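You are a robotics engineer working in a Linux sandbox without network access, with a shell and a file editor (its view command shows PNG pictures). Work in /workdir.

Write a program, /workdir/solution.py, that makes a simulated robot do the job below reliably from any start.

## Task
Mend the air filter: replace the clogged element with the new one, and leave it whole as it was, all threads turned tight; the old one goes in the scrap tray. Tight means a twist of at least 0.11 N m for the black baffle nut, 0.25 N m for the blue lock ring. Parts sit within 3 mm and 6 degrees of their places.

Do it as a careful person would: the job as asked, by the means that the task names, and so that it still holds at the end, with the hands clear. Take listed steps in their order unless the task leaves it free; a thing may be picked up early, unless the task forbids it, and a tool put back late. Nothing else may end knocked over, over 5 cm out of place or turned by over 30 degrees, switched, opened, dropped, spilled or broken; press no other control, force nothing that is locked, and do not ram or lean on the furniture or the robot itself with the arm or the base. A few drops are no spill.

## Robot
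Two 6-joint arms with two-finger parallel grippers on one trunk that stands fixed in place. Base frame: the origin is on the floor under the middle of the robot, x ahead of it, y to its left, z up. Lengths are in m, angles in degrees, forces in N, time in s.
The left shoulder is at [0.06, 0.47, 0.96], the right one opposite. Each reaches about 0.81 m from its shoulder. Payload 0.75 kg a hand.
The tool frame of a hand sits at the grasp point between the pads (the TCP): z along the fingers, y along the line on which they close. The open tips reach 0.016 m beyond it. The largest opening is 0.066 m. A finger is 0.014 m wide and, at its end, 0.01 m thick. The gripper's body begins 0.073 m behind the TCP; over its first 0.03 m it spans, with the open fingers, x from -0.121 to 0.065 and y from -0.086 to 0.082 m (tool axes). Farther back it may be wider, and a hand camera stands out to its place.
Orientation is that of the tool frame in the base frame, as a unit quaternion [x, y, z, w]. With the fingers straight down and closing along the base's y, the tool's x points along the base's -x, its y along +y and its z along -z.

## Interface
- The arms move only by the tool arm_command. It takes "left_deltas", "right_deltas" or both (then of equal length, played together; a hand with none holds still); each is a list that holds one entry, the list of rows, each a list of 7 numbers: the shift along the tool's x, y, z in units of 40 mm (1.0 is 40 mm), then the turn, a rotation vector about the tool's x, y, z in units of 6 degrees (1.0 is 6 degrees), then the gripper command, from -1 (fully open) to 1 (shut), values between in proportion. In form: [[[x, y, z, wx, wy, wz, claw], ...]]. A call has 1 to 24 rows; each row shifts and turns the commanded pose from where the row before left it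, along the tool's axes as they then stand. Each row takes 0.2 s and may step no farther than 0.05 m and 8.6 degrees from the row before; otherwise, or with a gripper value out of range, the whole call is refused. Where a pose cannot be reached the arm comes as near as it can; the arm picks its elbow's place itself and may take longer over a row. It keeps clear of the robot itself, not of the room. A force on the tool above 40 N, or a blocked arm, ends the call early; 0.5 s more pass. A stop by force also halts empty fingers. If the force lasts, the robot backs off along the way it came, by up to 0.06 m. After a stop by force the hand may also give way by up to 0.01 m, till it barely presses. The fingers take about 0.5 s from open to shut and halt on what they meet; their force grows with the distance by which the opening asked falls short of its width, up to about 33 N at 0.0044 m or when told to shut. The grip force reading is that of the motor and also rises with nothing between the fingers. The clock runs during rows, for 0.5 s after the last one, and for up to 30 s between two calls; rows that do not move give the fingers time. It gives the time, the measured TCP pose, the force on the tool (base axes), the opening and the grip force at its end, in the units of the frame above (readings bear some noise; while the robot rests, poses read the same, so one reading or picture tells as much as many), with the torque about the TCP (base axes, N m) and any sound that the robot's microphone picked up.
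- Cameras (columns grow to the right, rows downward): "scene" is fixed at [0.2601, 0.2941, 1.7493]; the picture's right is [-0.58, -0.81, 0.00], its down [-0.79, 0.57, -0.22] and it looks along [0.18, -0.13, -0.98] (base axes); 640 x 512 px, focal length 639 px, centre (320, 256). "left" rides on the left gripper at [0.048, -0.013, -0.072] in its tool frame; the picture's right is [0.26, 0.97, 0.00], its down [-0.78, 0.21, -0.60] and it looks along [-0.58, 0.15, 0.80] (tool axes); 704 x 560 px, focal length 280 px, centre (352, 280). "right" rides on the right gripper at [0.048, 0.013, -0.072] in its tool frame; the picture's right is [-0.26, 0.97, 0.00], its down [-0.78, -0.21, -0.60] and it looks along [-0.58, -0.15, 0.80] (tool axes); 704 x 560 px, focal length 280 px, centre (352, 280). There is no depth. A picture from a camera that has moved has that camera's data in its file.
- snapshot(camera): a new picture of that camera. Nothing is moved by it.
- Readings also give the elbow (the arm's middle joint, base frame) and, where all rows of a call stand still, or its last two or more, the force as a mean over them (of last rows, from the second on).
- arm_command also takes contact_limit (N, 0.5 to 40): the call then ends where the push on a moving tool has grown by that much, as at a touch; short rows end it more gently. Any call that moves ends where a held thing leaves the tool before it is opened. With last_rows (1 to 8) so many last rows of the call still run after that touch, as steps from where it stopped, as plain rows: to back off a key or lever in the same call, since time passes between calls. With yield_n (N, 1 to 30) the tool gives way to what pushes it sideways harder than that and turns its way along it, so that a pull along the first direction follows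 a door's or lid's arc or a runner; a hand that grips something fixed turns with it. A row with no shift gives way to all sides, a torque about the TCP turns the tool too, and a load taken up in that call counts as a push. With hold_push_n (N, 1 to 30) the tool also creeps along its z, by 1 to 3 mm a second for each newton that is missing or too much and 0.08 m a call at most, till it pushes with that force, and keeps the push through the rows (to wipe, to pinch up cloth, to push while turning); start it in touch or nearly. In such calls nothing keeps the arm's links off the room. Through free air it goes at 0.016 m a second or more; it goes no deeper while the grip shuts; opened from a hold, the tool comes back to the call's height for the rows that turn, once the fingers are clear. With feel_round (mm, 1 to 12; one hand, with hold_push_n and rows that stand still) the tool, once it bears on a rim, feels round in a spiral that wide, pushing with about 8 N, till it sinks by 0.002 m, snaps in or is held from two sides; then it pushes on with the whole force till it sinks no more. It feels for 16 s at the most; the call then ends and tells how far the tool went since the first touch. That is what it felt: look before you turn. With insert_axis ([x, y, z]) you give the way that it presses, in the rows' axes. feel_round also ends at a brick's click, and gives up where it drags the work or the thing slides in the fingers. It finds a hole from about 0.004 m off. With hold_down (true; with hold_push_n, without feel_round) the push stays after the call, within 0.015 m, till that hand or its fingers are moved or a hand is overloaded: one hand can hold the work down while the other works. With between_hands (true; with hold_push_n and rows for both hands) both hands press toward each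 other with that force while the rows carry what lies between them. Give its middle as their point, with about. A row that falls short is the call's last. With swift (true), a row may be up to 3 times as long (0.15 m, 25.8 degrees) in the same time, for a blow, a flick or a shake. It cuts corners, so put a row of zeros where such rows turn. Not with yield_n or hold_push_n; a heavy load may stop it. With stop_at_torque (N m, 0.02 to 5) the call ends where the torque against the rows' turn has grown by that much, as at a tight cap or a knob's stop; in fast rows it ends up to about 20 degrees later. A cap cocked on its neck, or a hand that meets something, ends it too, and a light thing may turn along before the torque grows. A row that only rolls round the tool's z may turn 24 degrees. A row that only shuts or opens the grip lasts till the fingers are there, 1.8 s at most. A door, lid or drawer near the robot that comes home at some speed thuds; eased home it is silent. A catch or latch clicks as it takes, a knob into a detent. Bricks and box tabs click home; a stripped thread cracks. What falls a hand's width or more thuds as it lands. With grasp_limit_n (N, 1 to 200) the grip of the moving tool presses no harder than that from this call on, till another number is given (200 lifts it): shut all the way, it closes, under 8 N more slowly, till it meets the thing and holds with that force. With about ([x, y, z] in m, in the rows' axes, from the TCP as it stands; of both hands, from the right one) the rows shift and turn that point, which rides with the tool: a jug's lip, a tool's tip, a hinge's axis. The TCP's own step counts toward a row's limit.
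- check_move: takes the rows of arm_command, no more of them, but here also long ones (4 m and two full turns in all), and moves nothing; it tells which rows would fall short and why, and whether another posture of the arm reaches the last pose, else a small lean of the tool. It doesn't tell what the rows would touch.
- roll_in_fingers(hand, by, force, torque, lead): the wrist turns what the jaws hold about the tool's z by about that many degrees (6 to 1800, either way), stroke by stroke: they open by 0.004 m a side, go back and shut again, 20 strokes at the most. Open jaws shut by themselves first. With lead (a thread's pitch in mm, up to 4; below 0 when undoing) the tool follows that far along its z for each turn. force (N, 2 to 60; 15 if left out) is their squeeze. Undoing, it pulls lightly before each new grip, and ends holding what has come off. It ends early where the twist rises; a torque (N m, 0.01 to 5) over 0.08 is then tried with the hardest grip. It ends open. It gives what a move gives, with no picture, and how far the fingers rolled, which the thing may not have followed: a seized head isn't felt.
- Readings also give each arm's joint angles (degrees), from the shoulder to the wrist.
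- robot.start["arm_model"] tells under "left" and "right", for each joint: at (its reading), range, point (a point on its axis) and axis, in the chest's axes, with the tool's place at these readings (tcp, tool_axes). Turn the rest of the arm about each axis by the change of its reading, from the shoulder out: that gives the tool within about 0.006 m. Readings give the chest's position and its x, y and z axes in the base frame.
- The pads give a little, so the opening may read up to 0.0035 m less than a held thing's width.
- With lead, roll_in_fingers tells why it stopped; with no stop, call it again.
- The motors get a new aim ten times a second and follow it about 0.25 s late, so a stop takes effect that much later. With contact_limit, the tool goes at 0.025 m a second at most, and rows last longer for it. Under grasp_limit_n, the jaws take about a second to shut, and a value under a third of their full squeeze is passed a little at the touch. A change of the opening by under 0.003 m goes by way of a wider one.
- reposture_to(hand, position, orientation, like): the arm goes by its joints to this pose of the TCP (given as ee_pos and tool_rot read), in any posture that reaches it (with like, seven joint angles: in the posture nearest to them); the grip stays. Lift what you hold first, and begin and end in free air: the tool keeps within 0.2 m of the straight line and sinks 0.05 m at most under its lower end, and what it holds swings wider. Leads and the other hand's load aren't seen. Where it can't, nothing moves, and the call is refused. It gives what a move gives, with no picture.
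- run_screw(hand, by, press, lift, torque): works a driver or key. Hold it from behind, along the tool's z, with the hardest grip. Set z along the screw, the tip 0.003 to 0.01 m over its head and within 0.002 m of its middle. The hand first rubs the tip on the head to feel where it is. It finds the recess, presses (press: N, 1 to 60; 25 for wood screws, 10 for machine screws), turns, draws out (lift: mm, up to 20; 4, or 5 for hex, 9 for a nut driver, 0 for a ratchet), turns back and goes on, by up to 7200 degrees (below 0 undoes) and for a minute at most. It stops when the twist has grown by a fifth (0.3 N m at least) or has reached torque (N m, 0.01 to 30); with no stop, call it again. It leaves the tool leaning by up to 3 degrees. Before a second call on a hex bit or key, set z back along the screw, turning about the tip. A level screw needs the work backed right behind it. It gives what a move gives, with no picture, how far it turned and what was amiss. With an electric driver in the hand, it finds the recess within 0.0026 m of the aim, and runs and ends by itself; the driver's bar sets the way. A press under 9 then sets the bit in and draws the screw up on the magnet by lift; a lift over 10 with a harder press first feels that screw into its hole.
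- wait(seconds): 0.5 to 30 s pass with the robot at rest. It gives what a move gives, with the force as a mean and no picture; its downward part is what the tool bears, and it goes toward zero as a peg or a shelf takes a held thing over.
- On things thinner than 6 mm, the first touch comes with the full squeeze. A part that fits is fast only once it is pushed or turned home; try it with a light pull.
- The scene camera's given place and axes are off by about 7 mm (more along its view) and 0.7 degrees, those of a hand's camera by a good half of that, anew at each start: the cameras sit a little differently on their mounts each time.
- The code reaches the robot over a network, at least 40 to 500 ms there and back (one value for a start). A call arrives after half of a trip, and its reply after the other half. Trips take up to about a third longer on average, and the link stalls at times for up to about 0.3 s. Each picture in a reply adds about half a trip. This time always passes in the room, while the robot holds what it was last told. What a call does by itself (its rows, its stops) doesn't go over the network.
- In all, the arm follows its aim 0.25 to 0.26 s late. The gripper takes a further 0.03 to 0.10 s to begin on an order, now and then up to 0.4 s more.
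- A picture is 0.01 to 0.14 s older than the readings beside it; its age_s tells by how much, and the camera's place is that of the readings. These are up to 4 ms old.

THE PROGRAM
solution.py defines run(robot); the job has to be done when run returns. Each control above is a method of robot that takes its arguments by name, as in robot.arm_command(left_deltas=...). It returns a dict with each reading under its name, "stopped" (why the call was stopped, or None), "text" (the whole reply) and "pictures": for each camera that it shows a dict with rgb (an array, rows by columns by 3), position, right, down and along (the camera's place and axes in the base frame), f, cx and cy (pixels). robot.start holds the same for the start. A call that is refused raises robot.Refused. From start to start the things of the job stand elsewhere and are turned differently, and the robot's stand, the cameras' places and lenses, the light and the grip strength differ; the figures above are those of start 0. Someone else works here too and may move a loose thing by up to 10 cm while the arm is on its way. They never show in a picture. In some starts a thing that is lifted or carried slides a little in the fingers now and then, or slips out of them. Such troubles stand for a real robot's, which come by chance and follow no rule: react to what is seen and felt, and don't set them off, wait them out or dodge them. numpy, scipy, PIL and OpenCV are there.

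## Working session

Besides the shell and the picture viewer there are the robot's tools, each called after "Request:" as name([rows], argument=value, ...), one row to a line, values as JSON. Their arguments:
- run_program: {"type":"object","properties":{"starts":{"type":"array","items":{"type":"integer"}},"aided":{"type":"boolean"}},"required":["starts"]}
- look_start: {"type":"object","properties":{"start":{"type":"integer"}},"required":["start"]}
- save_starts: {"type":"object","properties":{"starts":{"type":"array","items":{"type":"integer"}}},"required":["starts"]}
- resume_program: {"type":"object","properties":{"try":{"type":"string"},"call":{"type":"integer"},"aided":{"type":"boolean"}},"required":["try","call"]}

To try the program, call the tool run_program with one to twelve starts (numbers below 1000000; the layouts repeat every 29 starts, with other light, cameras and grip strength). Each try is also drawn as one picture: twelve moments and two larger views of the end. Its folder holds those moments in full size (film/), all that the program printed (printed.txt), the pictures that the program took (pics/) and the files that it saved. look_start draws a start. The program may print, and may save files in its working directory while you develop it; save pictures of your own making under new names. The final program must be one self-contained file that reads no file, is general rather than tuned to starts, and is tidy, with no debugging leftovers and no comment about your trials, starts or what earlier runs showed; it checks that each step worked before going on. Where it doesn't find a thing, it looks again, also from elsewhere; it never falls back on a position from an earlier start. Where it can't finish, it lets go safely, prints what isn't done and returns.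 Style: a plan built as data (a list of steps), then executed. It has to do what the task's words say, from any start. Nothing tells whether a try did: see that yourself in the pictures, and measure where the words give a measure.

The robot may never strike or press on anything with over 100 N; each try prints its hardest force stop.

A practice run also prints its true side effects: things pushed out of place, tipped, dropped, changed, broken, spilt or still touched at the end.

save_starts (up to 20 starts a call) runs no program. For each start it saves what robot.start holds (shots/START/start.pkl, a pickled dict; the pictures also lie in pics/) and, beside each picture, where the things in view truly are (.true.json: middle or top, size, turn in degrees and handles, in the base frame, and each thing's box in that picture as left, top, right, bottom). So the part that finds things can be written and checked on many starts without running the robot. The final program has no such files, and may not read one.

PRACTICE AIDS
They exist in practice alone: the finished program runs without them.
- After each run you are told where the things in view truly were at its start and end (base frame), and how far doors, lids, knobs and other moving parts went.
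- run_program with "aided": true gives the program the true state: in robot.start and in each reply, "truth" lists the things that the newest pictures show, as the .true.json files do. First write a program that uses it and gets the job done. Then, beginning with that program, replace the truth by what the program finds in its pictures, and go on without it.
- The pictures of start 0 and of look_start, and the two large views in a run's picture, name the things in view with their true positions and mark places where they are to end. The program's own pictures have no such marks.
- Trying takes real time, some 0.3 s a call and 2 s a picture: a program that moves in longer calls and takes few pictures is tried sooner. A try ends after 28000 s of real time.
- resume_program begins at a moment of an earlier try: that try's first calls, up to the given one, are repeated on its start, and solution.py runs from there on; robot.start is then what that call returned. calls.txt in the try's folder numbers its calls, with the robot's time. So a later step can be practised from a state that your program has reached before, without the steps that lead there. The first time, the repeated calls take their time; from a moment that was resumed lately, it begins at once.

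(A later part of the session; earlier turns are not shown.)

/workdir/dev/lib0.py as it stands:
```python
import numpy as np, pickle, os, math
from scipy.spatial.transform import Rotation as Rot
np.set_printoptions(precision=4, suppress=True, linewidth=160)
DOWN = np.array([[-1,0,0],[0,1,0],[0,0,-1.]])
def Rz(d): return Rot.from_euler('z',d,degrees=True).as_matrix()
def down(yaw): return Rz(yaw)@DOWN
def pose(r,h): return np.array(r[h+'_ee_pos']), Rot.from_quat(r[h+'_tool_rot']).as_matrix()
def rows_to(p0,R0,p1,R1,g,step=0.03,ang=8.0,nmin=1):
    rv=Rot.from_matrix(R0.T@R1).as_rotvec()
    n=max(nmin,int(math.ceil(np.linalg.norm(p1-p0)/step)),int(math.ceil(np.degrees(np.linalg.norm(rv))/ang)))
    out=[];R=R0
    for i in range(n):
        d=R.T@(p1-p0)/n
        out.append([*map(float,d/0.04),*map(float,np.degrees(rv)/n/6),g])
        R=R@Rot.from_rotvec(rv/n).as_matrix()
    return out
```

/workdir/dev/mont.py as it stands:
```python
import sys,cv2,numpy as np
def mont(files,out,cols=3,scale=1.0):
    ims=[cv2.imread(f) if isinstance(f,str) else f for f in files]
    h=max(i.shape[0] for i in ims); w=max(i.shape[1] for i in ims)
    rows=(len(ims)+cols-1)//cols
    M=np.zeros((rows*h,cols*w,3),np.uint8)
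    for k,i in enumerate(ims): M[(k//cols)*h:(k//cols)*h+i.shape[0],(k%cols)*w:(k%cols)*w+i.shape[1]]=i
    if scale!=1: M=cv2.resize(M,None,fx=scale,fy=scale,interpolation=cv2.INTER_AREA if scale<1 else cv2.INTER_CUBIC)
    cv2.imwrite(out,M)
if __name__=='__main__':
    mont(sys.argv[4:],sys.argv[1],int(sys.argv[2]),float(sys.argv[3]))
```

Request:
run_program(starts=[0], aided=true)

```text
start 0: the program ran to its end; ended at 17 s after 17 calls; force stops 0; side effects: none; picture: runs/003_start0/film.png
truly, at the start (base frame, m): yellow swirl ring middle [0.515, 0.13, 0.796], turned -90.0 degrees; new element middle [0.45, -0.128, 0.755], turned -66.0 degrees; clear filter bowl middle [0.515, 0.13, 0.831], turned -90.0 degrees; black baffle nut middle [0.515, 0.13, 0.836], turned -90.0 degrees; blue lock ring middle [0.515, 0.13, 0.797], turned -90.0 degrees; clogged element middle [0.515, 0.13, 0.814], turned -90.0 degrees; filter scrap top [0.526, 0.359, 0.744], turned -104.0 degrees; scrap tray middle [0.526, 0.359, 0.754], turned -104.0 degrees; leaflet middle [0.757, 0.22, 0.873], turned -106.0 degrees
truly, at the end (base frame, m): yellow swirl ring middle [0.515, 0.13, 0.796], turned -90.0 degrees; new element middle [0.45, -0.128, 0.755], turned -66.0 degrees; clear filter bowl middle [0.515, 0.13, 0.831], turned -90.0 degrees; black baffle nut middle [0.515, 0.13, 0.836], turned -90.0 degrees; blue lock ring middle [0.515, 0.13, 0.797], turned -90.0 degrees; clogged element middle [0.515, 0.13, 0.814], turned -90.0 degrees; filter scrap top [0.526, 0.359, 0.744], turned -104.0 degrees; leaflet middle [0.757, 0.22, 0.873], turned -106.0 degrees; scrap tray middle [0.526, 0.359, 0.754], turned -104.0 degrees
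': -90.0, 'tilt': 0, 'foot_top_z': [0.829, 0.844]}, {'name': 'blue lock ring', 'centre': [0.515, 0.13, 0.797], 'size': [0.058, 0.057, 0.017], 'yaw': -90.0, 'tilt': 0, 'foot_top_z': [0.789, 0.806]}, {'name': 'clogged element', 'centre': [0.515, 0.13, 0.814], 'size': [0.025, 0.025, 0.03], 'yaw': -90.0, 'tilt': 0, 'foot_top_z': [0.799, 0.829]}, {'name': 'filter scrap', 'top': [0.526, 0.359, 0.744], 'size': [0.114, 0.094], 'yaw': -104.0}, {'name': 'leaflet', 'centre': [0.757, 0.22, 0.873], 'size': [0.42, 0.193, 0.265], 'yaw': -106.0, 'tilt': 0, 'foot_top_z': [0.74, 1.005]}, {'name': 'scrap tray', 'centre': [0.526, 0.359, 0.754], 'size': [0.12, 0.1, 0.028], 'yaw': -104.0, 'tilt': 0, 'foot_top_z': [0.74, 0.768]}]}
left 2 t 3.5 [0.5162, 0.1306, 0.9605] [0.1146 0.2292 0.    ] [-15.7, 12.0, -5.2] None []
left 2 t 4.6 [0.5162, 0.1305, 0.9606] [0.     0.2292 0.    ] [-14.6, 11.0, -4.1] None []
taken ['stopped', 'text', 'taken', 'truth', 'pictures']
cmd [0.515 0.13  0.92 ]
left 2 t 6.3 [0.5154, 0.1303, 0.901] [1.2603 1.8332 0.1146] [22.7, -17.1, 2.2] None []
cmd [0.485 0.13  0.9  ]
left 2 t 7.9 [0.4852, 0.1307, 0.8833] [1.2604 1.6041 0.    ] [19.1, -14.1, 1.0] None []
cmd [0.545 0.13  0.9  ]
left 3 t 9.6 [0.5387, 0.1286, 0.9001] [0.     0.1146 0.1146] [-11.8, 9.1, -1.5] None []
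cmd [0.515 0.13  0.9  ]
left 5 t 11.8 [0.5103, 0.1311, 0.8817] [  0.5844   1.87   -39.6199] [22.4, -16.4, 1.0] None []
cmd [0.515 0.13  0.9  ]
left 7 t 14.4 [0.5094, 0.1322, 0.8814] [ -0.1271   1.9071 -89.5064] [19.9, -16.8, 0.6] None []
left hand would fall short: row 2, 3, 4, 5 (row 2: joint 2 at its end (1 is at the shoulder); short by 0.032 m and 4.0 degrees; no clear posture reaches the last pose from here)
time: 16.6
left_ee_pos: [0.5095, 0.1326, 0.8815]
left_tool_rot: [0.705, 0.709, 0.001, -0.016]
left_contact_force: [10.6, -6.9, -1.4]
left_mean force: [10.3, -7.31, -1.74]
left_ft_torque: [-0.02, 0.07, 0.02]
left_opening: 0.0661
left_grasp_force: 0.0
left_joint angles: [37.0, 50.4, 0.0, 44.1, -0.4, 87.1, -52.7]
left_elbow: [0.2759, 0.31, 1.1041]
right_ee_pos: [0.2862, -0.0455, 1.0802]
right_tool_rot: [-0.001, 1.0, -0.006, -0.002]
right_contact_force: [-0.3, -1.1, -0.4]
right_mean force: [-0.31, -0.89, -0.27]
right_ft_torque: [0.0, 0.05, 0.01]
right_opening: 0.0662
right_grasp_force: 0.0
right_joint angles: [62.0, 28.6, 0.0, 45.0, -0.1, 107.1, 61.8]
right_elbow: [0.1516, -0.302, 1.1981]
chest position: [0.0002, 0.0002, 0.96]
chest axes: [[1.0, 0.0, 0.0], [0.0, 1.0, 0.0], [0.0, 0.0, 1.0]]
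```

```bash
cd /workdir; ls -R runs/003_start0 | head -60; head -c 5000 runs/003_start0/printed.txt; cat runs/003_start0/calls.txt
```

```text
runs/003_start0:
calls.txt
film
film.png
pics
printed.txt
solution.py

runs/003_start0/film:
00_0s.png
01_0s.png
02_6s.png
03_6s.png
04_6s.png
05_12s.png
06_12s.png
07_15s.png
08_15s.png
09_15s.png
10_17s.png
11_17s.png

runs/003_start0/pics:
000_left.json
000_left.png
000_right.json
000_right.png
000_scene.json
000_scene.png
004_left.json
004_left.png
007_left.json
007_left.png
009_left.json
009_left.png
011_left.json
011_left.png
014_left.json
014_left.png
016_left.json
016_left.png
017_scene.json
017_scene.png
/workdir/runs/003_start0 ['.link', 'solution.py', 'printed.txt', 'pics'] True
[{'name': 'yellow swirl ring', 'centre': [0.515, 0.13, 0.796], 'size': [0.029, 0.029, 0.006], 'yaw': -90.0, 'tilt': 0, 'foot_top_z': [0.793, 0.799]}, {'name': 'new element', 'centre': [0.45, -0.128, 0.755], 'size': [0.025, 0.025, 0.03], 'yaw': -66.0, 'tilt': 0, 'foot_top_z': [0.74, 0.77]}, {'name': 'clear filter bowl', 'centre': [0.515, 0.13, 0.831], 'size': [0.049, 0.048, 0.079], 'yaw': -90.0, 'tilt': 0, 'foot_top_z': [0.792, 0.871]}, {'name': 'black baffle nut', 'centre': [0.515, 0.13, 0.836], 'size': [0.028, 0.027, 0.015], 'yaw': -90.0, 'tilt': 0, 'foot_top_z': [0.829, 0.844]}, {'name': 'blue lock ring', 'centre': [0.515, 0.13, 0.797], 'size': [0.058, 0.057, 0.017], 'yaw': -90.0, 'tilt': 0, 'foot_top_z': [0.789, 0.806]}, {'name': 'clogged element', 'centre': [0.515, 0.13, 0.814], 'size': [0.025, 0.025, 0.03], 'yaw': -90.0, 'tilt': 0, 'foot_top_z': [0.799, 0.829]}, {'name': 'filter scrap', 'top': [0.526, 0.359, 0.744], 'size': [0.114, 0.094], 'yaw': -104.0}, {'name': 'scrap tray', 'centre': [0.526, 0.359, 0.754], 'size': [0.12, 0.1, 0.028],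 'yaw': -104.0, 'tilt': 0, 'foot_top_z': [0.74, 0.768]}, {'name': 'leaflet', 'centre': [0.757, 0.22, 0.873], 'size': [0.42, 0.193, 0.265], 'yaw': -106.0, 'tilt': 0, 'foot_top_z': [0.74, 1.005]}]
left 8 t 2.3 [0.5154, 0.131, 0.9606] [0.2292 0.3438 0.    ] [-15.9, 12.7, -5.8] None []
time: 2.3
left_ee_pos: [0.5154, 0.131, 0.9606]
left_tool_rot: [0.0, 1.0, 0.002, -0.003]
left_contact_force: [-15.9, 12.7, -5.8]
left_ft_torque: [-0.14, -0.11, 0.0]
left_opening: 0.0661
left_grasp_force: 0.1
left_joint angles: [36.6, 53.9, 0.0, 22.4, 0.1, 104.2, 36.6]
left_elbow: [0.2825, 0.3063, 1.0875]
right_ee_pos: [0.2865, -0.0458, 1.0799]
right_tool_rot: [0.0, 1.0, -0.006, -0.002]
right_contact_force: [-1.4, -2.8, -1.7]
right_ft_torque: [0.06, 0.01, 0.02]
right_opening: 0.0662
right_grasp_force: 0.0
right_joint angles: [61.9, 28.6, 0.0, 45.1, -0.1, 107.1, 61.8]
right_elbow: [0.1516, -0.302, 1.1981]
left joints allow a turn about the tool's z of: [210.0, -130.0]
chest position: [0.0002, 0.0002, 0.96]
chest axes: [[1.0, 0.0, 0.0], [0.0, 1.0, 0.0], [0.0, 0.0, 1.0]]
{'stopped': None, 'time': 2.3, 'left_ee_pos': [0.5154, 0.131, 0.9606], 'left_tool_rot': [0.0, 1.0, 0.002, -0.003], 'left_contact_force': [-15.9, 12.7, -5.8], 'left_ft_torque': [-0.14, -0.11, 0.0], 'left_opening': 0.0661, 'left_grasp_force': 0.1, 'left_joint angles': [36.6, 53.9, 0.0, 22.4, 0.1, 104.2, 36.6], 'left_elbow': [0.2825, 0.3063, 1.0875], 'right_ee_pos': [0.2865, -0.0458, 1.0799], 'right_tool_rot': [0.0, 1.0, -0.006, -0.002], 'right_contact_force': [-1.4, -2.8, -1.7], 'right_ft_torque': [0.06, 0.01, 0.02], 'right_opening': 0.0662, 'right_grasp_force': 0.0, 'right_joint angles': [61.9, 28.6, 0.0, 45.1, -0.1, 107.1, 61.8], 'right_elbow': [0.1516, -0.302, 1.1981], "left joints allow a turn about the tool's z of": [210.0, -130.0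], 'chest position': [0.0002, 0.0002, 0.96], 'chest axes': [[1.0, 0.0, 0.0], [0.0, 1.0, 0.0], [0.0, 0.0, 1.0]], 'truth': [{'name': 'yellow swirl ring', 'centre': [0.515, 0.13, 0.796], 'size': [0.029, 0.029, 0.006], 'yaw': -90.0, 'tilt': 0, 'foot_top_z': [0.793, 0.799]}, {'name': 'new element', 'centre': [0.45, -0.128, 0.755], 'size': [0.025, 0.025, 0.03], 'yaw': -66.0, 'tilt': 0, 'foot_top_z': [0.74, 0.77]}, {'name': 'clear filter bowl', 'centre': [0.515, 0.13, 0.831], 'size': [0.049, 0.048, 0.079], 'yaw': -90.0, 'tilt': 0, 'foot_top_z': [0.792, 0.871]}, {'name': 'black baffle nut', 'centre': [0.515, 0.13, 0.836], 'size': [0.028, 0.027, 0.015], 'yaw': -90.0, 'tilt': 0, 'foot_top_z': [0.829, 0.844]}, {'name': 'blue lock ring', 'centre': [0.515, 0.13, 0.797], 'size': [0.058, 0.057, 0.017], 'yaw': -90.0, 'tilt': 0, 'foot_top_z': [0.789, 0.806]}, {'name': 'clogged element', 'centre': [0.515, 0.13, 0.814], 'size': [0.025, 0.025, 0.03], 'yaw': -90.0, 'tilt': 0, 'foot_top_z': [0.799, 0.829]}, {'name': 'filter scrap', 'top': [0.526, 0.359, 0.744], 'size': [0.114, 0.094], 'yaw': -104.0}, {'name': 'leaflet', 'centre': [0.757, 0.22, 0.873], 'size': [0.42, 0.193, 0.265], 'yaw': -106.0, 'tilt': 0, 'foot_top_z': [0.74, 1.005]}, {'name': 'scrap tray', 'centre': [0.526, 0.359, 0.754], 'size': [0.12, 0.1, 0.028], 'yaw': -104.0, 'tilt': 0, 'foot_top_z': [0.74, 0.768]}]}
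left 2 t 3.5 [0.5162, 0.1306, 0.9605] [0.1146 0.2292 0.    ] [-15.7, 12.0, -5.2] None []
left 2 t 4.6 [0.5162, 0.1305, 0.9606] [0.     0.2292 0.    ] [-14.6, 11.0, -4.1] None []
taken ['stopped', 'text', 'taken', 'truth', 'pictures']
cmd [0.515 0.13  0.92 ]
left 2 t 6.3 [0.5154, 0.1303, 0.901] [1.2603 1.8332 0.1146] [22.7, -17.1, 2.2] None []
cmd [0.485 0.13  0.9  ]
left 2 t 7.9 [0.4852, 0.1307, 0.8833] [1.2604 1.6041 0.    ] [19.1, -14.1, 1.0] None []
cmd [0.545 0.13  0.9  ]
left 3 t 9.6 [0.5387, 0.1286, 0.9001] [0.     0.1146 0.1146] [-11.8, 9.1, -1.5] None []
cmd [0.515 0.13  0.9  ]
left 5 t 11.8 [0.5103, 0.1311, 0.8817] [  0.5844   1.87   -39.6199] [22.4, -16.4, 1.0] None [1 2.3 s arm_command
2 3.5 s arm_command
3 4.6 s arm_command
4 4.8 s snapshot
5 6.3 s arm_command
6 6.6 s snapshot
7 7.9 s arm_command
8 8.2 s snapshot
9 9.6 s arm_command
10 9.9 s snapshot
11 11.8 s arm_command
12 12.1 s snapshot
13 14.4 s arm_command
14 14.6 s snapshot
15 14.9 s snapshot
16 15.3 s check_move
17 16.6 s wait
```

View /workdir/runs/003_start0/film.png

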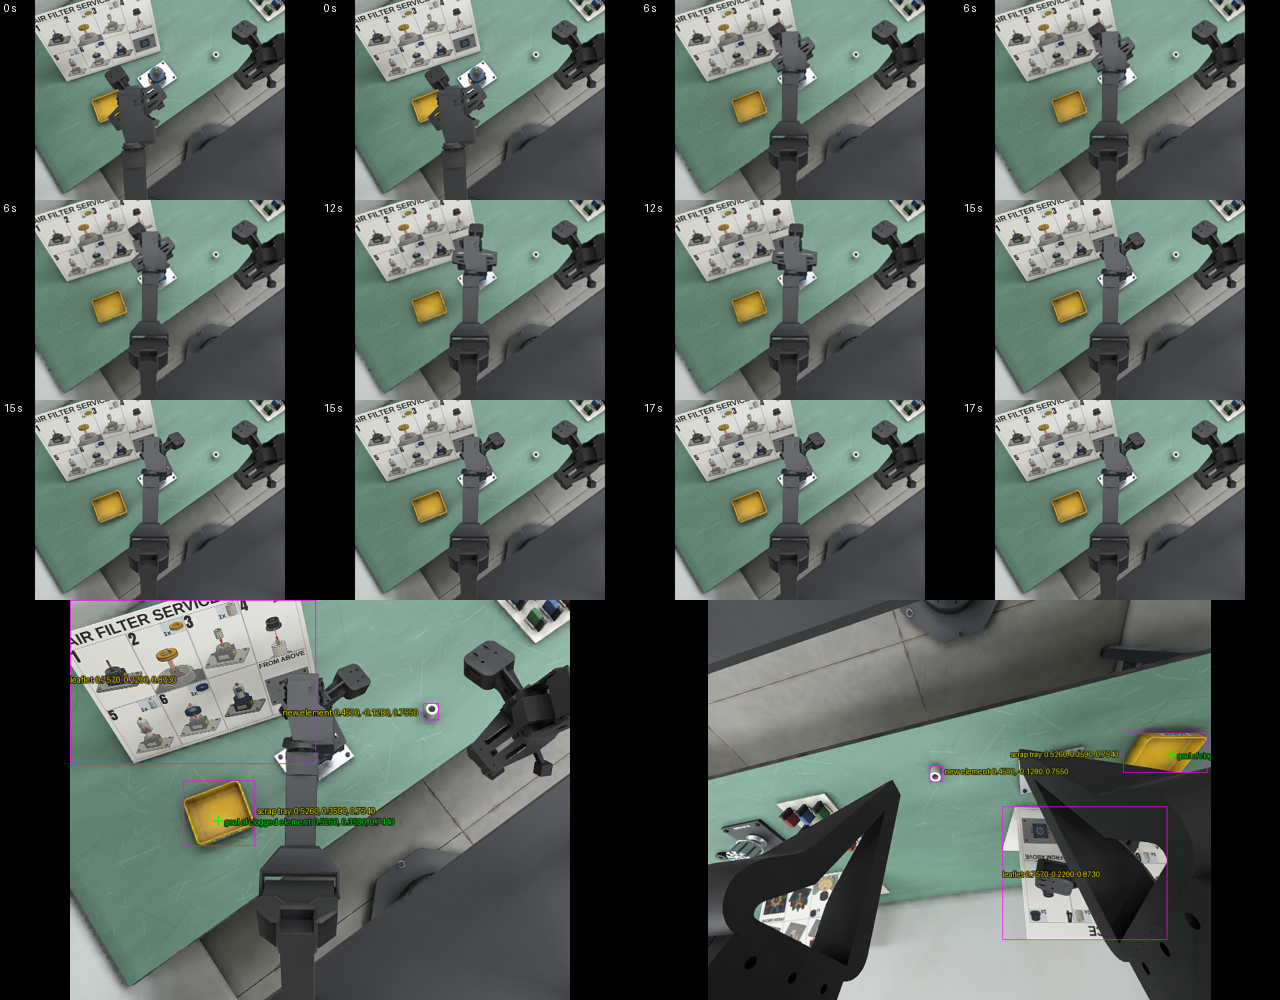

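```bash
cd /workdir; python3 dev/mont.py dev/m1.png 3 0.9 runs/003_start0/pics/{004,007,009,011,014,016}_left.png
```

```text
(no output)
```

View /workdir/dev/m1.png

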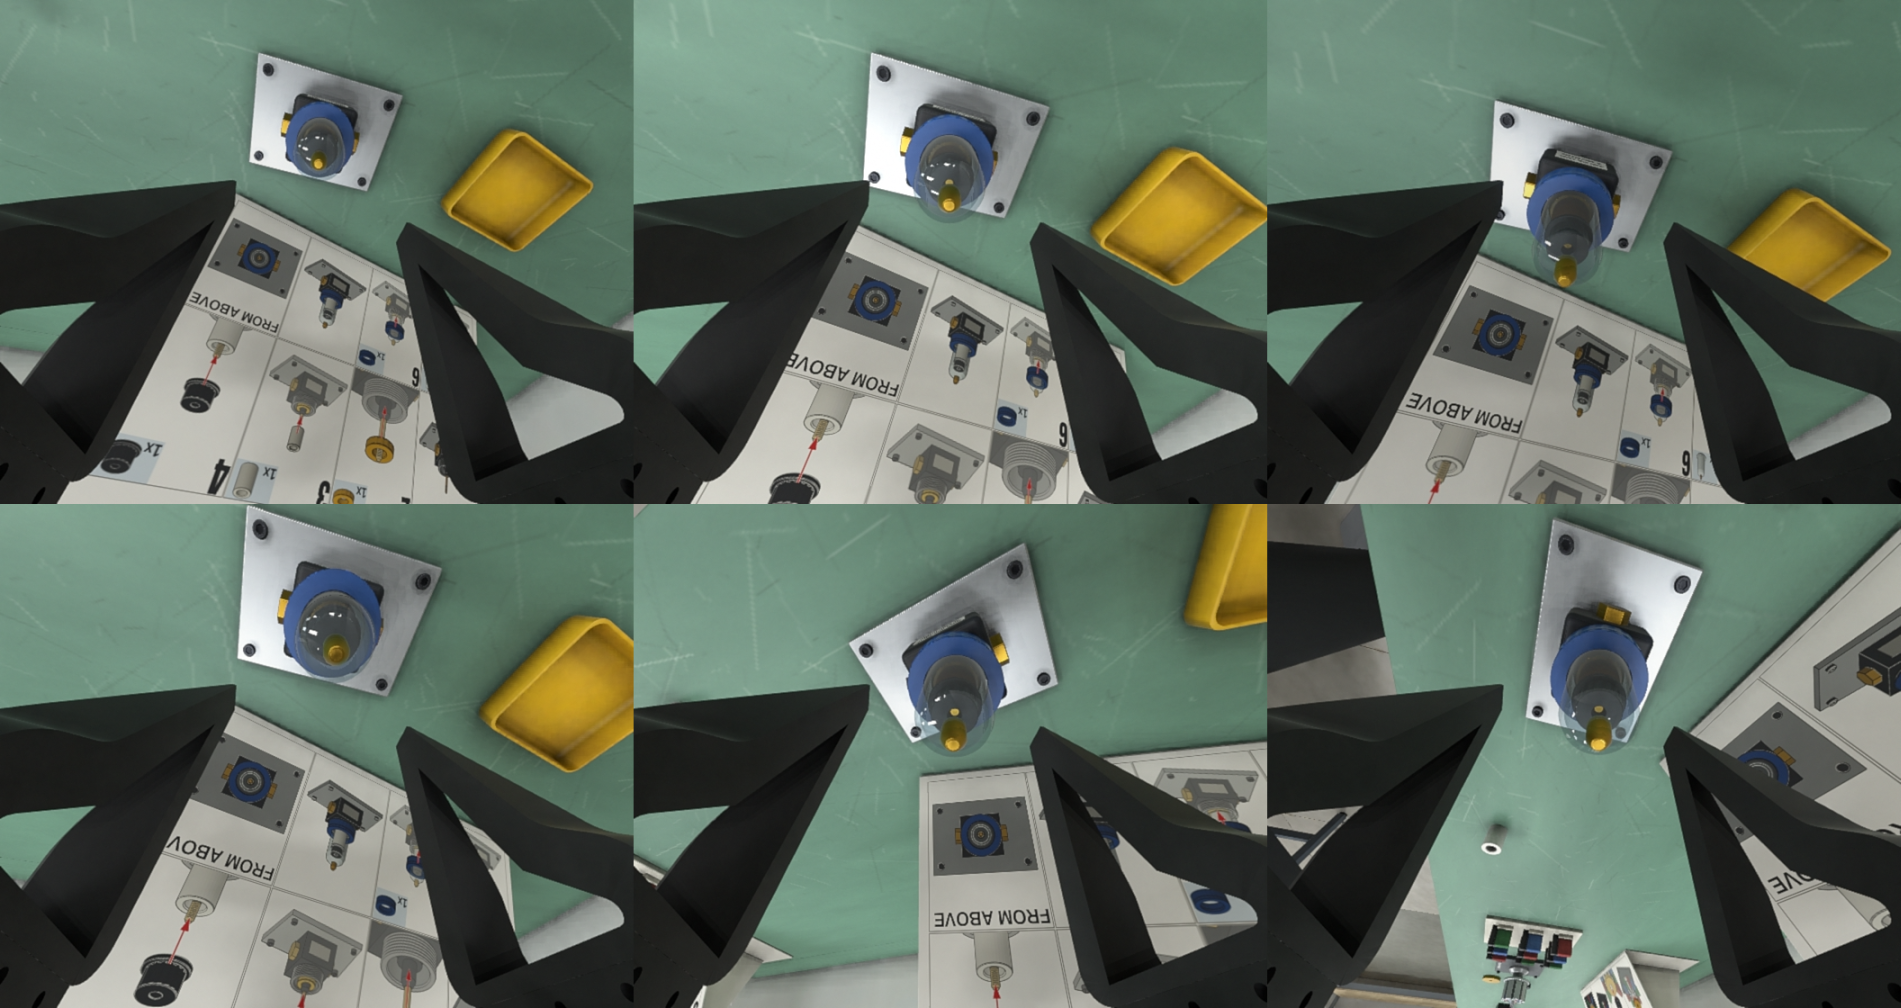

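```bash
cd /workdir; cat > dev/crop.py <<'E'
import sys,cv2
f,x0,y0,x1,y1,s,out=sys.argv[1:8]
im=cv2.imread(f)[int(y0):int(y1),int(x0):int(x1)]
cv2.imwrite(out,cv2.resize(im,None,fx=float(s),fy=float(s),interpolation=cv2.INTER_CUBIC))
E
cat dev/lib0.py - > solution.py <<'E'
def run(robot):
    r=robot.start
    st={h:pose(r,h) for h in('left','right')}
    def go(h,t,Rt,g=-1):
        rows=rows_to(*st[h],np.array(t),Rt,g)
        for i in range(0,len(rows),24):
            r=robot.arm_command(**{h+'_deltas':[rows[i:i+24]]})
        st[h]=(np.array(t),Rt)
        print(h,t,r[h+'_ee_pos'],r[h+'_joint angles'],r['stopped'])
        robot.snapshot(camera=h)
    F=np.array([0.365,0.13,0])
    Ry=lambda d:Rot.from_euler('y',d,degrees=True).as_matrix()
    go('right',[0.3,-0.3,1.05],down(0))
    # side views of the filter
    go('left',[0.365,0.25,0.95],down(-90))
    go('left',[0.365,0.23,0.87],Rz(-90)@Ry(-40)@DOWN)
    go('left',[0.365,0.19,0.81],Rz(-90)@Ry(-60)@DOWN)
    go('left',[0.365,0.17,0.80],Rz(-90)@Ry(-70)@DOWN)
    go('left',[0.365,0.25,0.95],Rz(-90)@Ry(-40)@DOWN)
    go('left',[0.45,0.2,0.98],Rz(-17)@Ry(-60)@DOWN)
    go('left',[0.58,0.17,0.98],Rz(-17)@Ry(-75)@DOWN)
    go('left',[0.55,0.0,0.98],Rz(-17)@Ry(-75)@DOWN)
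    go('left',[0.55,0.15,0.90],Rz(-17)@Ry(-75)@DOWN)
E
```

```text
(no output)
```

Request:
run_program(starts=[7])

```text
start 7: the program ran to its end; ended at 24 s after 20 calls; force stops 0; side effects: none; picture: runs/004_start7/film.png
truly, at the start (base frame, m): yellow swirl ring middle [0.365, 0.13, 0.796], turned -90.0 degrees; new element middle [0.417, -0.126, 0.755], turned 41.0 degrees; clear filter bowl middle [0.365, 0.13, 0.831], turned -90.0 degrees; black baffle nut middle [0.365, 0.13, 0.836], turned -90.0 degrees; blue lock ring middle [0.365, 0.13, 0.797], turned -90.0 degrees; clogged element middle [0.365, 0.13, 0.814], turned -90.0 degrees; filter scrap top [0.379, 0.403, 0.744], turned -88.0 degrees; scrap tray middle [0.379, 0.403, 0.754], turned -88.0 degrees; leaflet middle [0.71, 0.033, 0.873], turned -107.0 degrees
truly, at the end (base frame, m): new element middle [0.417, -0.126, 0.755], turned 41.0 degrees; clear filter bowl middle [0.365, 0.13, 0.831], turned -90.0 degrees; black baffle nut middle [0.365, 0.13, 0.836], turned -90.0 degrees; blue lock ring middle [0.365, 0.13, 0.797], turned -90.0 degrees; clogged element middle [0.365, 0.13, 0.814], turned -90.0 degrees; filter scrap top [0.379, 0.403, 0.744], turned -88.0 degrees; leaflet middle [0.71, 0.033, 0.873], turned -107.0 degrees; green abrasive flap middle [0.331, -0.444, 0.766], turned 0.0 degrees; scrap tray middle [0.379, 0.403, 0.754], turned -88.0 degrees; blue abrasive flap middle [0.395, -0.444, 0.766], turned 0.0 degrees; blue abrasive flap middle [0.331, -0.49, 0.766], turned 0.0 degrees; red abrasive flap middle [0.395, -0.49, 0.766], turned 0.0 degrees; red abrasive flap middle [0.459, -0.444, 0.766], turned 0.0 degrees; red abrasive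 flap middle [0.331, -0.536, 0.766], turned 0.0 degrees; cream flap holder middle [0.395, -0.49, 0.747], turned -90.0 degrees; green abrasive flap middle [0.395, -0.536, 0.766], turned 0.0 degrees
right [0.3, -0.3, 1.05] [0.3026, -0.2972, 1.0479] [35.2, -11.6, 0.0, 105.1, 0.4, 86.4, 35.1] None
left [0.365, 0.25, 0.95] [0.3657, 0.2495, 0.9555] [35.8, 6.1, 0.0, 102.7, 0.1, 70.6, -54.0] None
left [0.365, 0.23, 0.87] [0.3656, 0.2279, 0.8762] [20.5, 10.9, 0.0, 124.7, 58.2, 44.9, -113.8] None
left [0.365, 0.19, 0.81] [0.3642, 0.1896, 0.8131] [19.5, 30.3, 0.0, 126.0, 94.1, 54.7, -153.0] None
left [0.365, 0.17, 0.8] [0.3642, 0.1714, 0.8027] [20.1, 38.4, 0.0, 124.0, 103.0, 64.5, -161.9] None
left [0.365, 0.25, 0.95] [0.362, 0.2499, 0.9404] [16.8, 1.8, 0.0, 121.4, 48.3, 56.1, -100.4] None
left [0.45, 0.2, 0.98] [0.4478, 0.2019, 0.9815] [44.2, 1.6, 0.0, 124.3, 83.3, -23.1, -68.5] None
left [0.58, 0.17, 0.98] [0.5763, 0.1705, 0.9797] [36.2, 22.9, 0.0, 103.8, 44.0, -27.0, -35.4] None
left [0.55, 0.0, 0.98] [0.5502, 0.0012, 0.9782] [53.4, 40.1, 0.0, 73.6, 83.1, -35.2, -70.8] None
left [0.55, 0.15, 0.9] [0.5496, 0.1466, 0.8827] [41.2, 34.4, 0.0, 106.6, 38.7, -39.2, -24.8] None
```

```bash
cd /workdir; ls runs/004_start7/pics/; python3 dev/mont.py dev/m1.png 3 0.9 runs/004_start7/pics/{004,006,008,010,012,014,016,018,020}_left.png
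```

```text
000_left.json
000_left.png
000_right.json
000_right.png
000_scene.json
000_scene.png
002_right.json
002_right.png
005_left.json
005_left.png
007_left.json
007_left.png
009_left.json
009_left.png
012_left.json
012_left.png
014_left.json
014_left.png
017_left.json
017_left.png
019_left.json
019_left.png
021_left.json
021_left.png
024_left.json
024_left.png[ WARN:0@0.022] global loadsave.cpp:275 findDecoder imread_('runs/004_start7/pics/004_left.png'): can't open/read file: check file path/integrity
[ WARN:0@0.022] global loadsave.cpp:275 findDecoder imread_('runs/004_start7/pics/006_left.png'): can't open/read file: check file path/integrity
[ WARN:0@0.022] global loadsave.cpp:275 findDecoder imread_('runs/004_start7/pics/008_left.png'): can't open/read file: check file path/integrity
[ WARN:0@0.022] global loadsave.cpp:275 findDecoder imread_('runs/004_start7/pics/010_left.png'): can't open/read file: check file path/integrity
[ WARN:0@0.070] global loadsave.cpp:275 findDecoder imread_('runs/004_start7/pics/016_left.png'): can't open/read file: check file path/integrity
[ WARN:0@0.070] global loadsave.cpp:275 findDecoder imread_('runs/004_start7/pics/018_left.png'): can't open/read file: check file path/integrity
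[ WARN:0@0.070] global loadsave.cpp:275 findDecoder imread_('runs/004_start7/pics/020_left.png'): can't open/read file: check file path/integrity
Traceback (most recent call last):
  File "/workdir/dev/mont.py", line 11, in <module>
    mont(sys.argv[4:],sys.argv[1],int(sys.argv[2]),float(sys.argv[3]))
    ~~~~^^^^^^^^^^^^^^^^^^^^^^^^^^^^^^^^^^^^^^^^^^^^^^^^^^^^^^^^^^^^^^
  File "/workdir/dev/mont.py", line 4, in mont
    h=max(i.shape[0] for i in ims); w=max(i.shape[1] for i in ims)
  File "/workdir/dev/mont.py", line 4, in <genexpr>
    h=max(i.shape[0] for i in ims); w=max(i.shape[1] for i in ims)
          ^^^^^^^
AttributeError: 'NoneType' object has no attribute 'shape'
```

View /workdir/dev/m1.png

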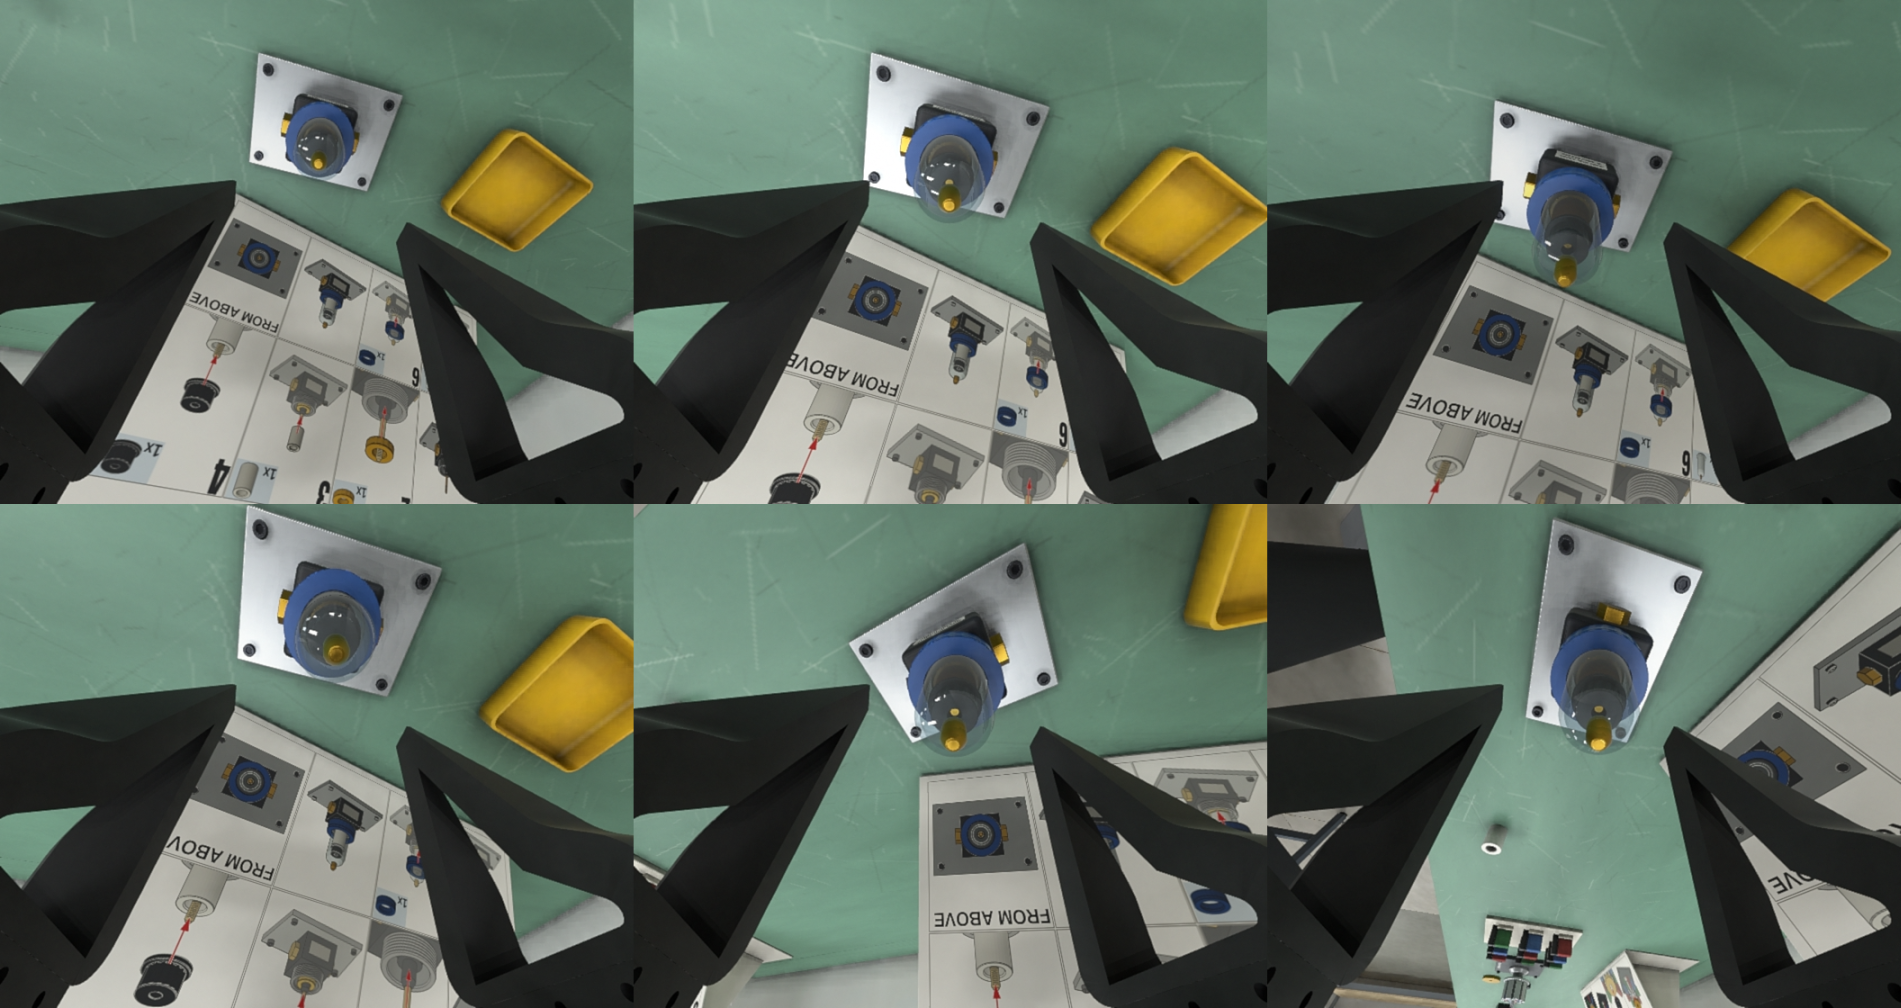

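```bash
cd /workdir; python3 dev/mont.py dev/m1.png 3 0.9 $(ls runs/004_start7/pics/*_left.png | tail -9)
```

```text
(no output)
```

View /workdir/dev/m1.png

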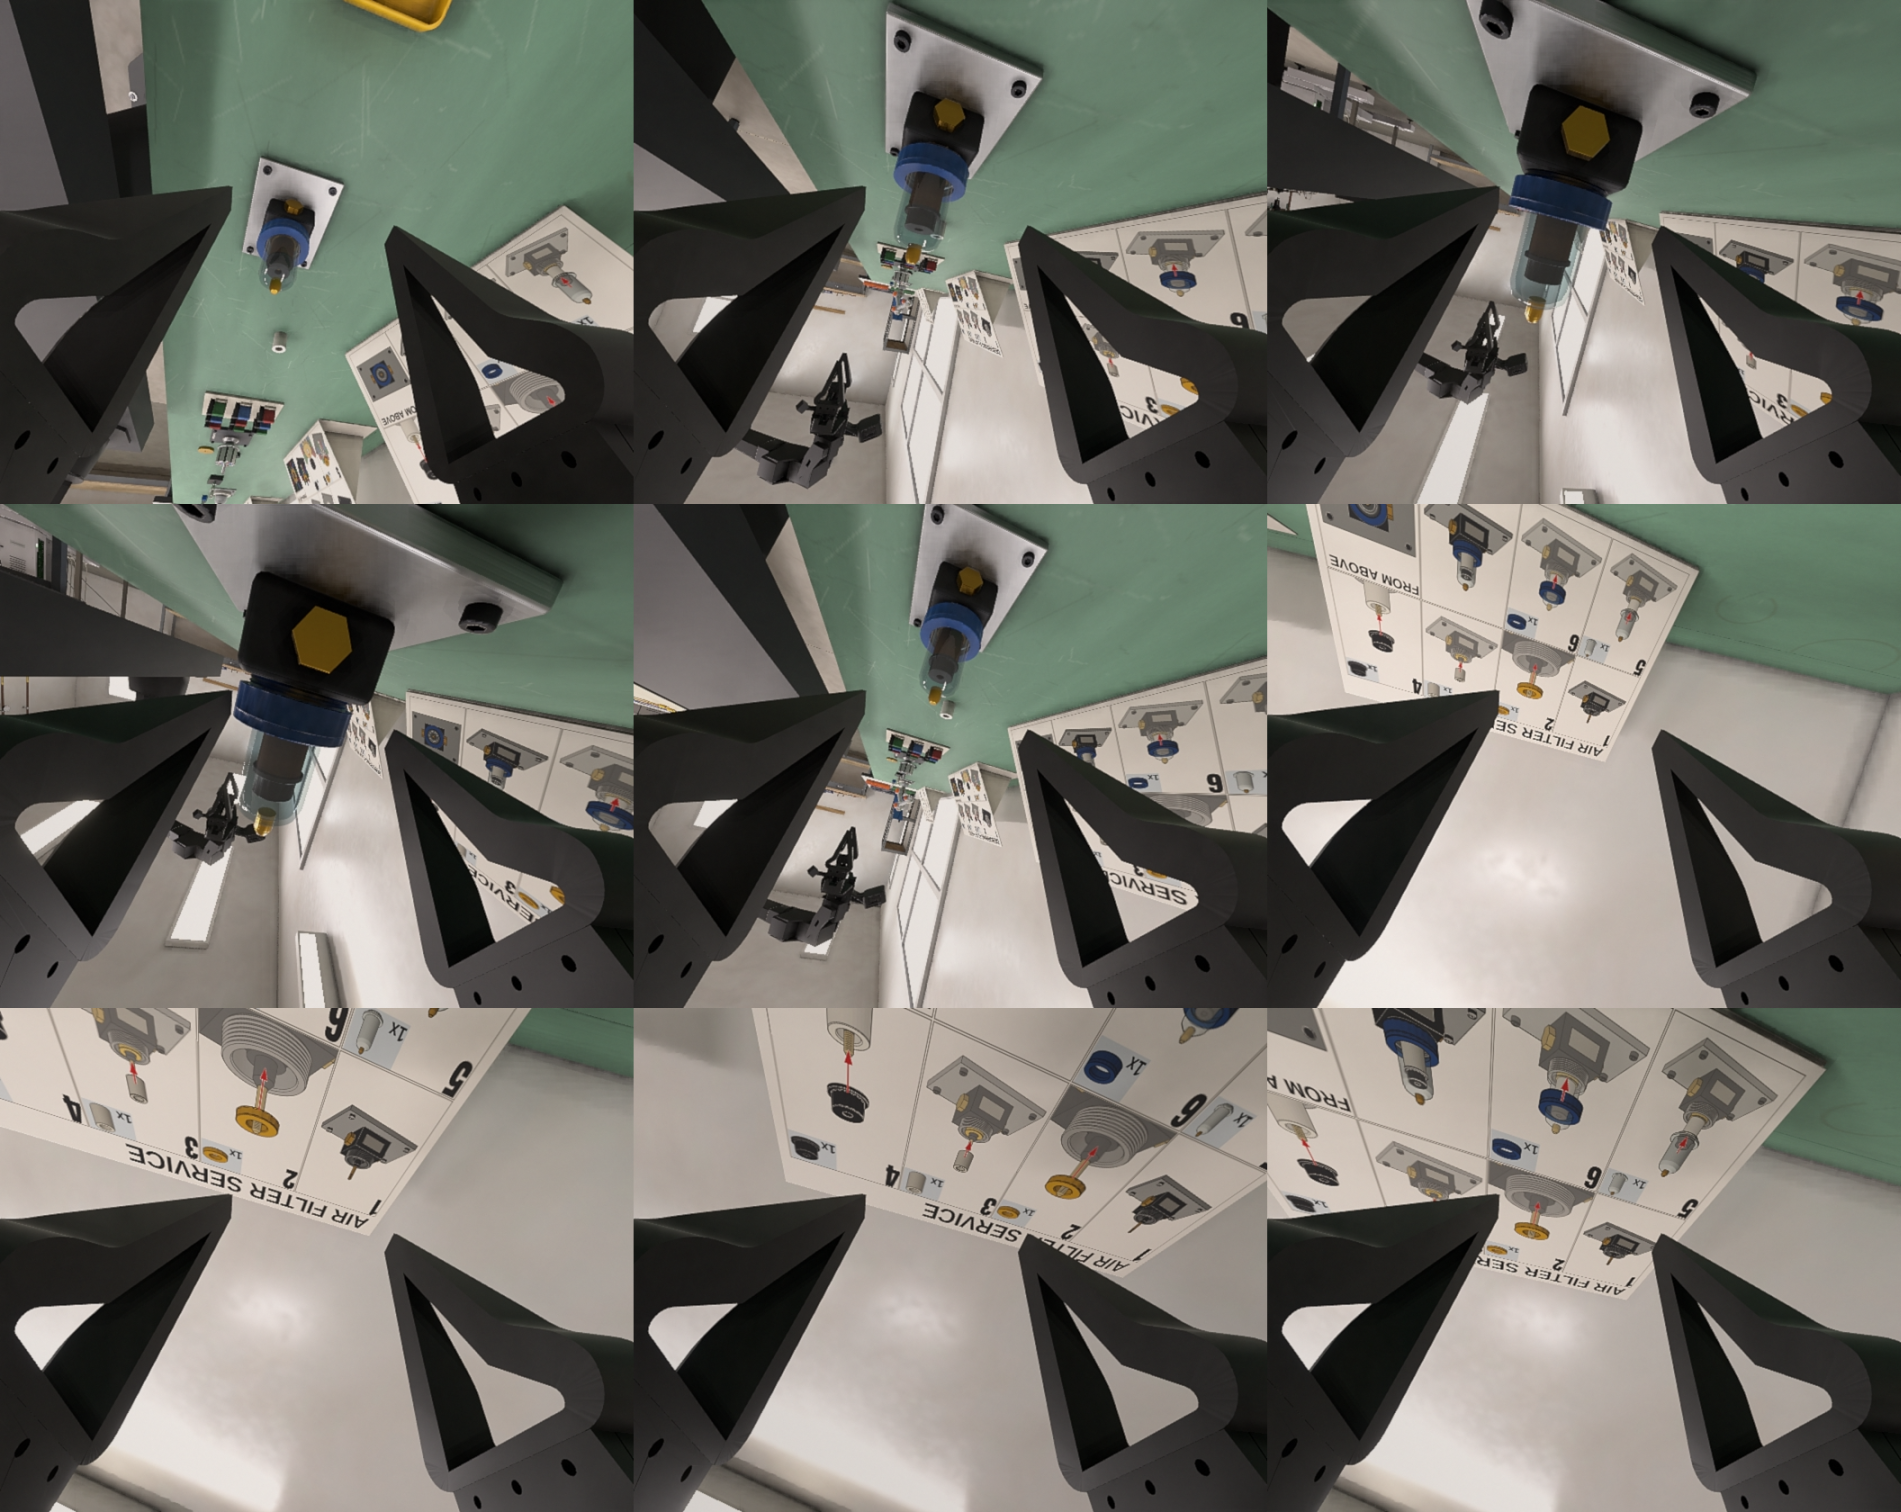

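```bash
cd /workdir; python3 - <<'E'
import cv2,json,numpy as np,sys
sys.path.insert(0,'dev')
from mont import mont
def load(f):
    c=json.load(open(f[:-4]+'.json')); c={k:np.array(v) for k,v in c.items()}; c['rgb']=cv2.imread(f); return c
def proj(c,P):
    d=P-c['position']; z=d@c['along']
    return np.stack([c['cx']+c['f']*(d@c['right'])/z,c['cy']+c['f']*(d@c['down'])/z],-1)
def plane(c,o,u,v,w,h,res):
    a,b=np.meshgrid(np.arange(-w/2,w/2,res),np.arange(h/2,-h/2,-res))
    P=o+a[...,None]*u+b[...,None]*v
    m=proj(c,P).astype(np.float32)-0.5
    return cv2.remap(c['rgb'],m[...,0],m[...,1],cv2.INTER_CUBIC)
d='runs/004_start7/pics/'
ims=[plane(load(d+f'{k}_left.png'),np.array([.365,.13,.81]),np.array([-1.,0,0]),np.array([0,0,1.]),.12,.16,.0002) for k in('009','012')]
ims=[(255*(i/255)**0.6).astype(np.uint8) for i in ims]
mont(ims,'dev/m1.png',2)
u=np.array([np.cos(np.radians(-107)),np.sin(np.radians(-107)),0]); n=np.array([-u[1],u[0],0]); v=n*0.5+np.array([0,0,.866])
ims=[plane(load(d+f'{k}_left.png'),np.array([.70,.033,.873]),u,v,.5,.36,.0005) for k in('021','024')]
mont(ims,'dev/m2.png',2)
E
```

```text
(no output)
```

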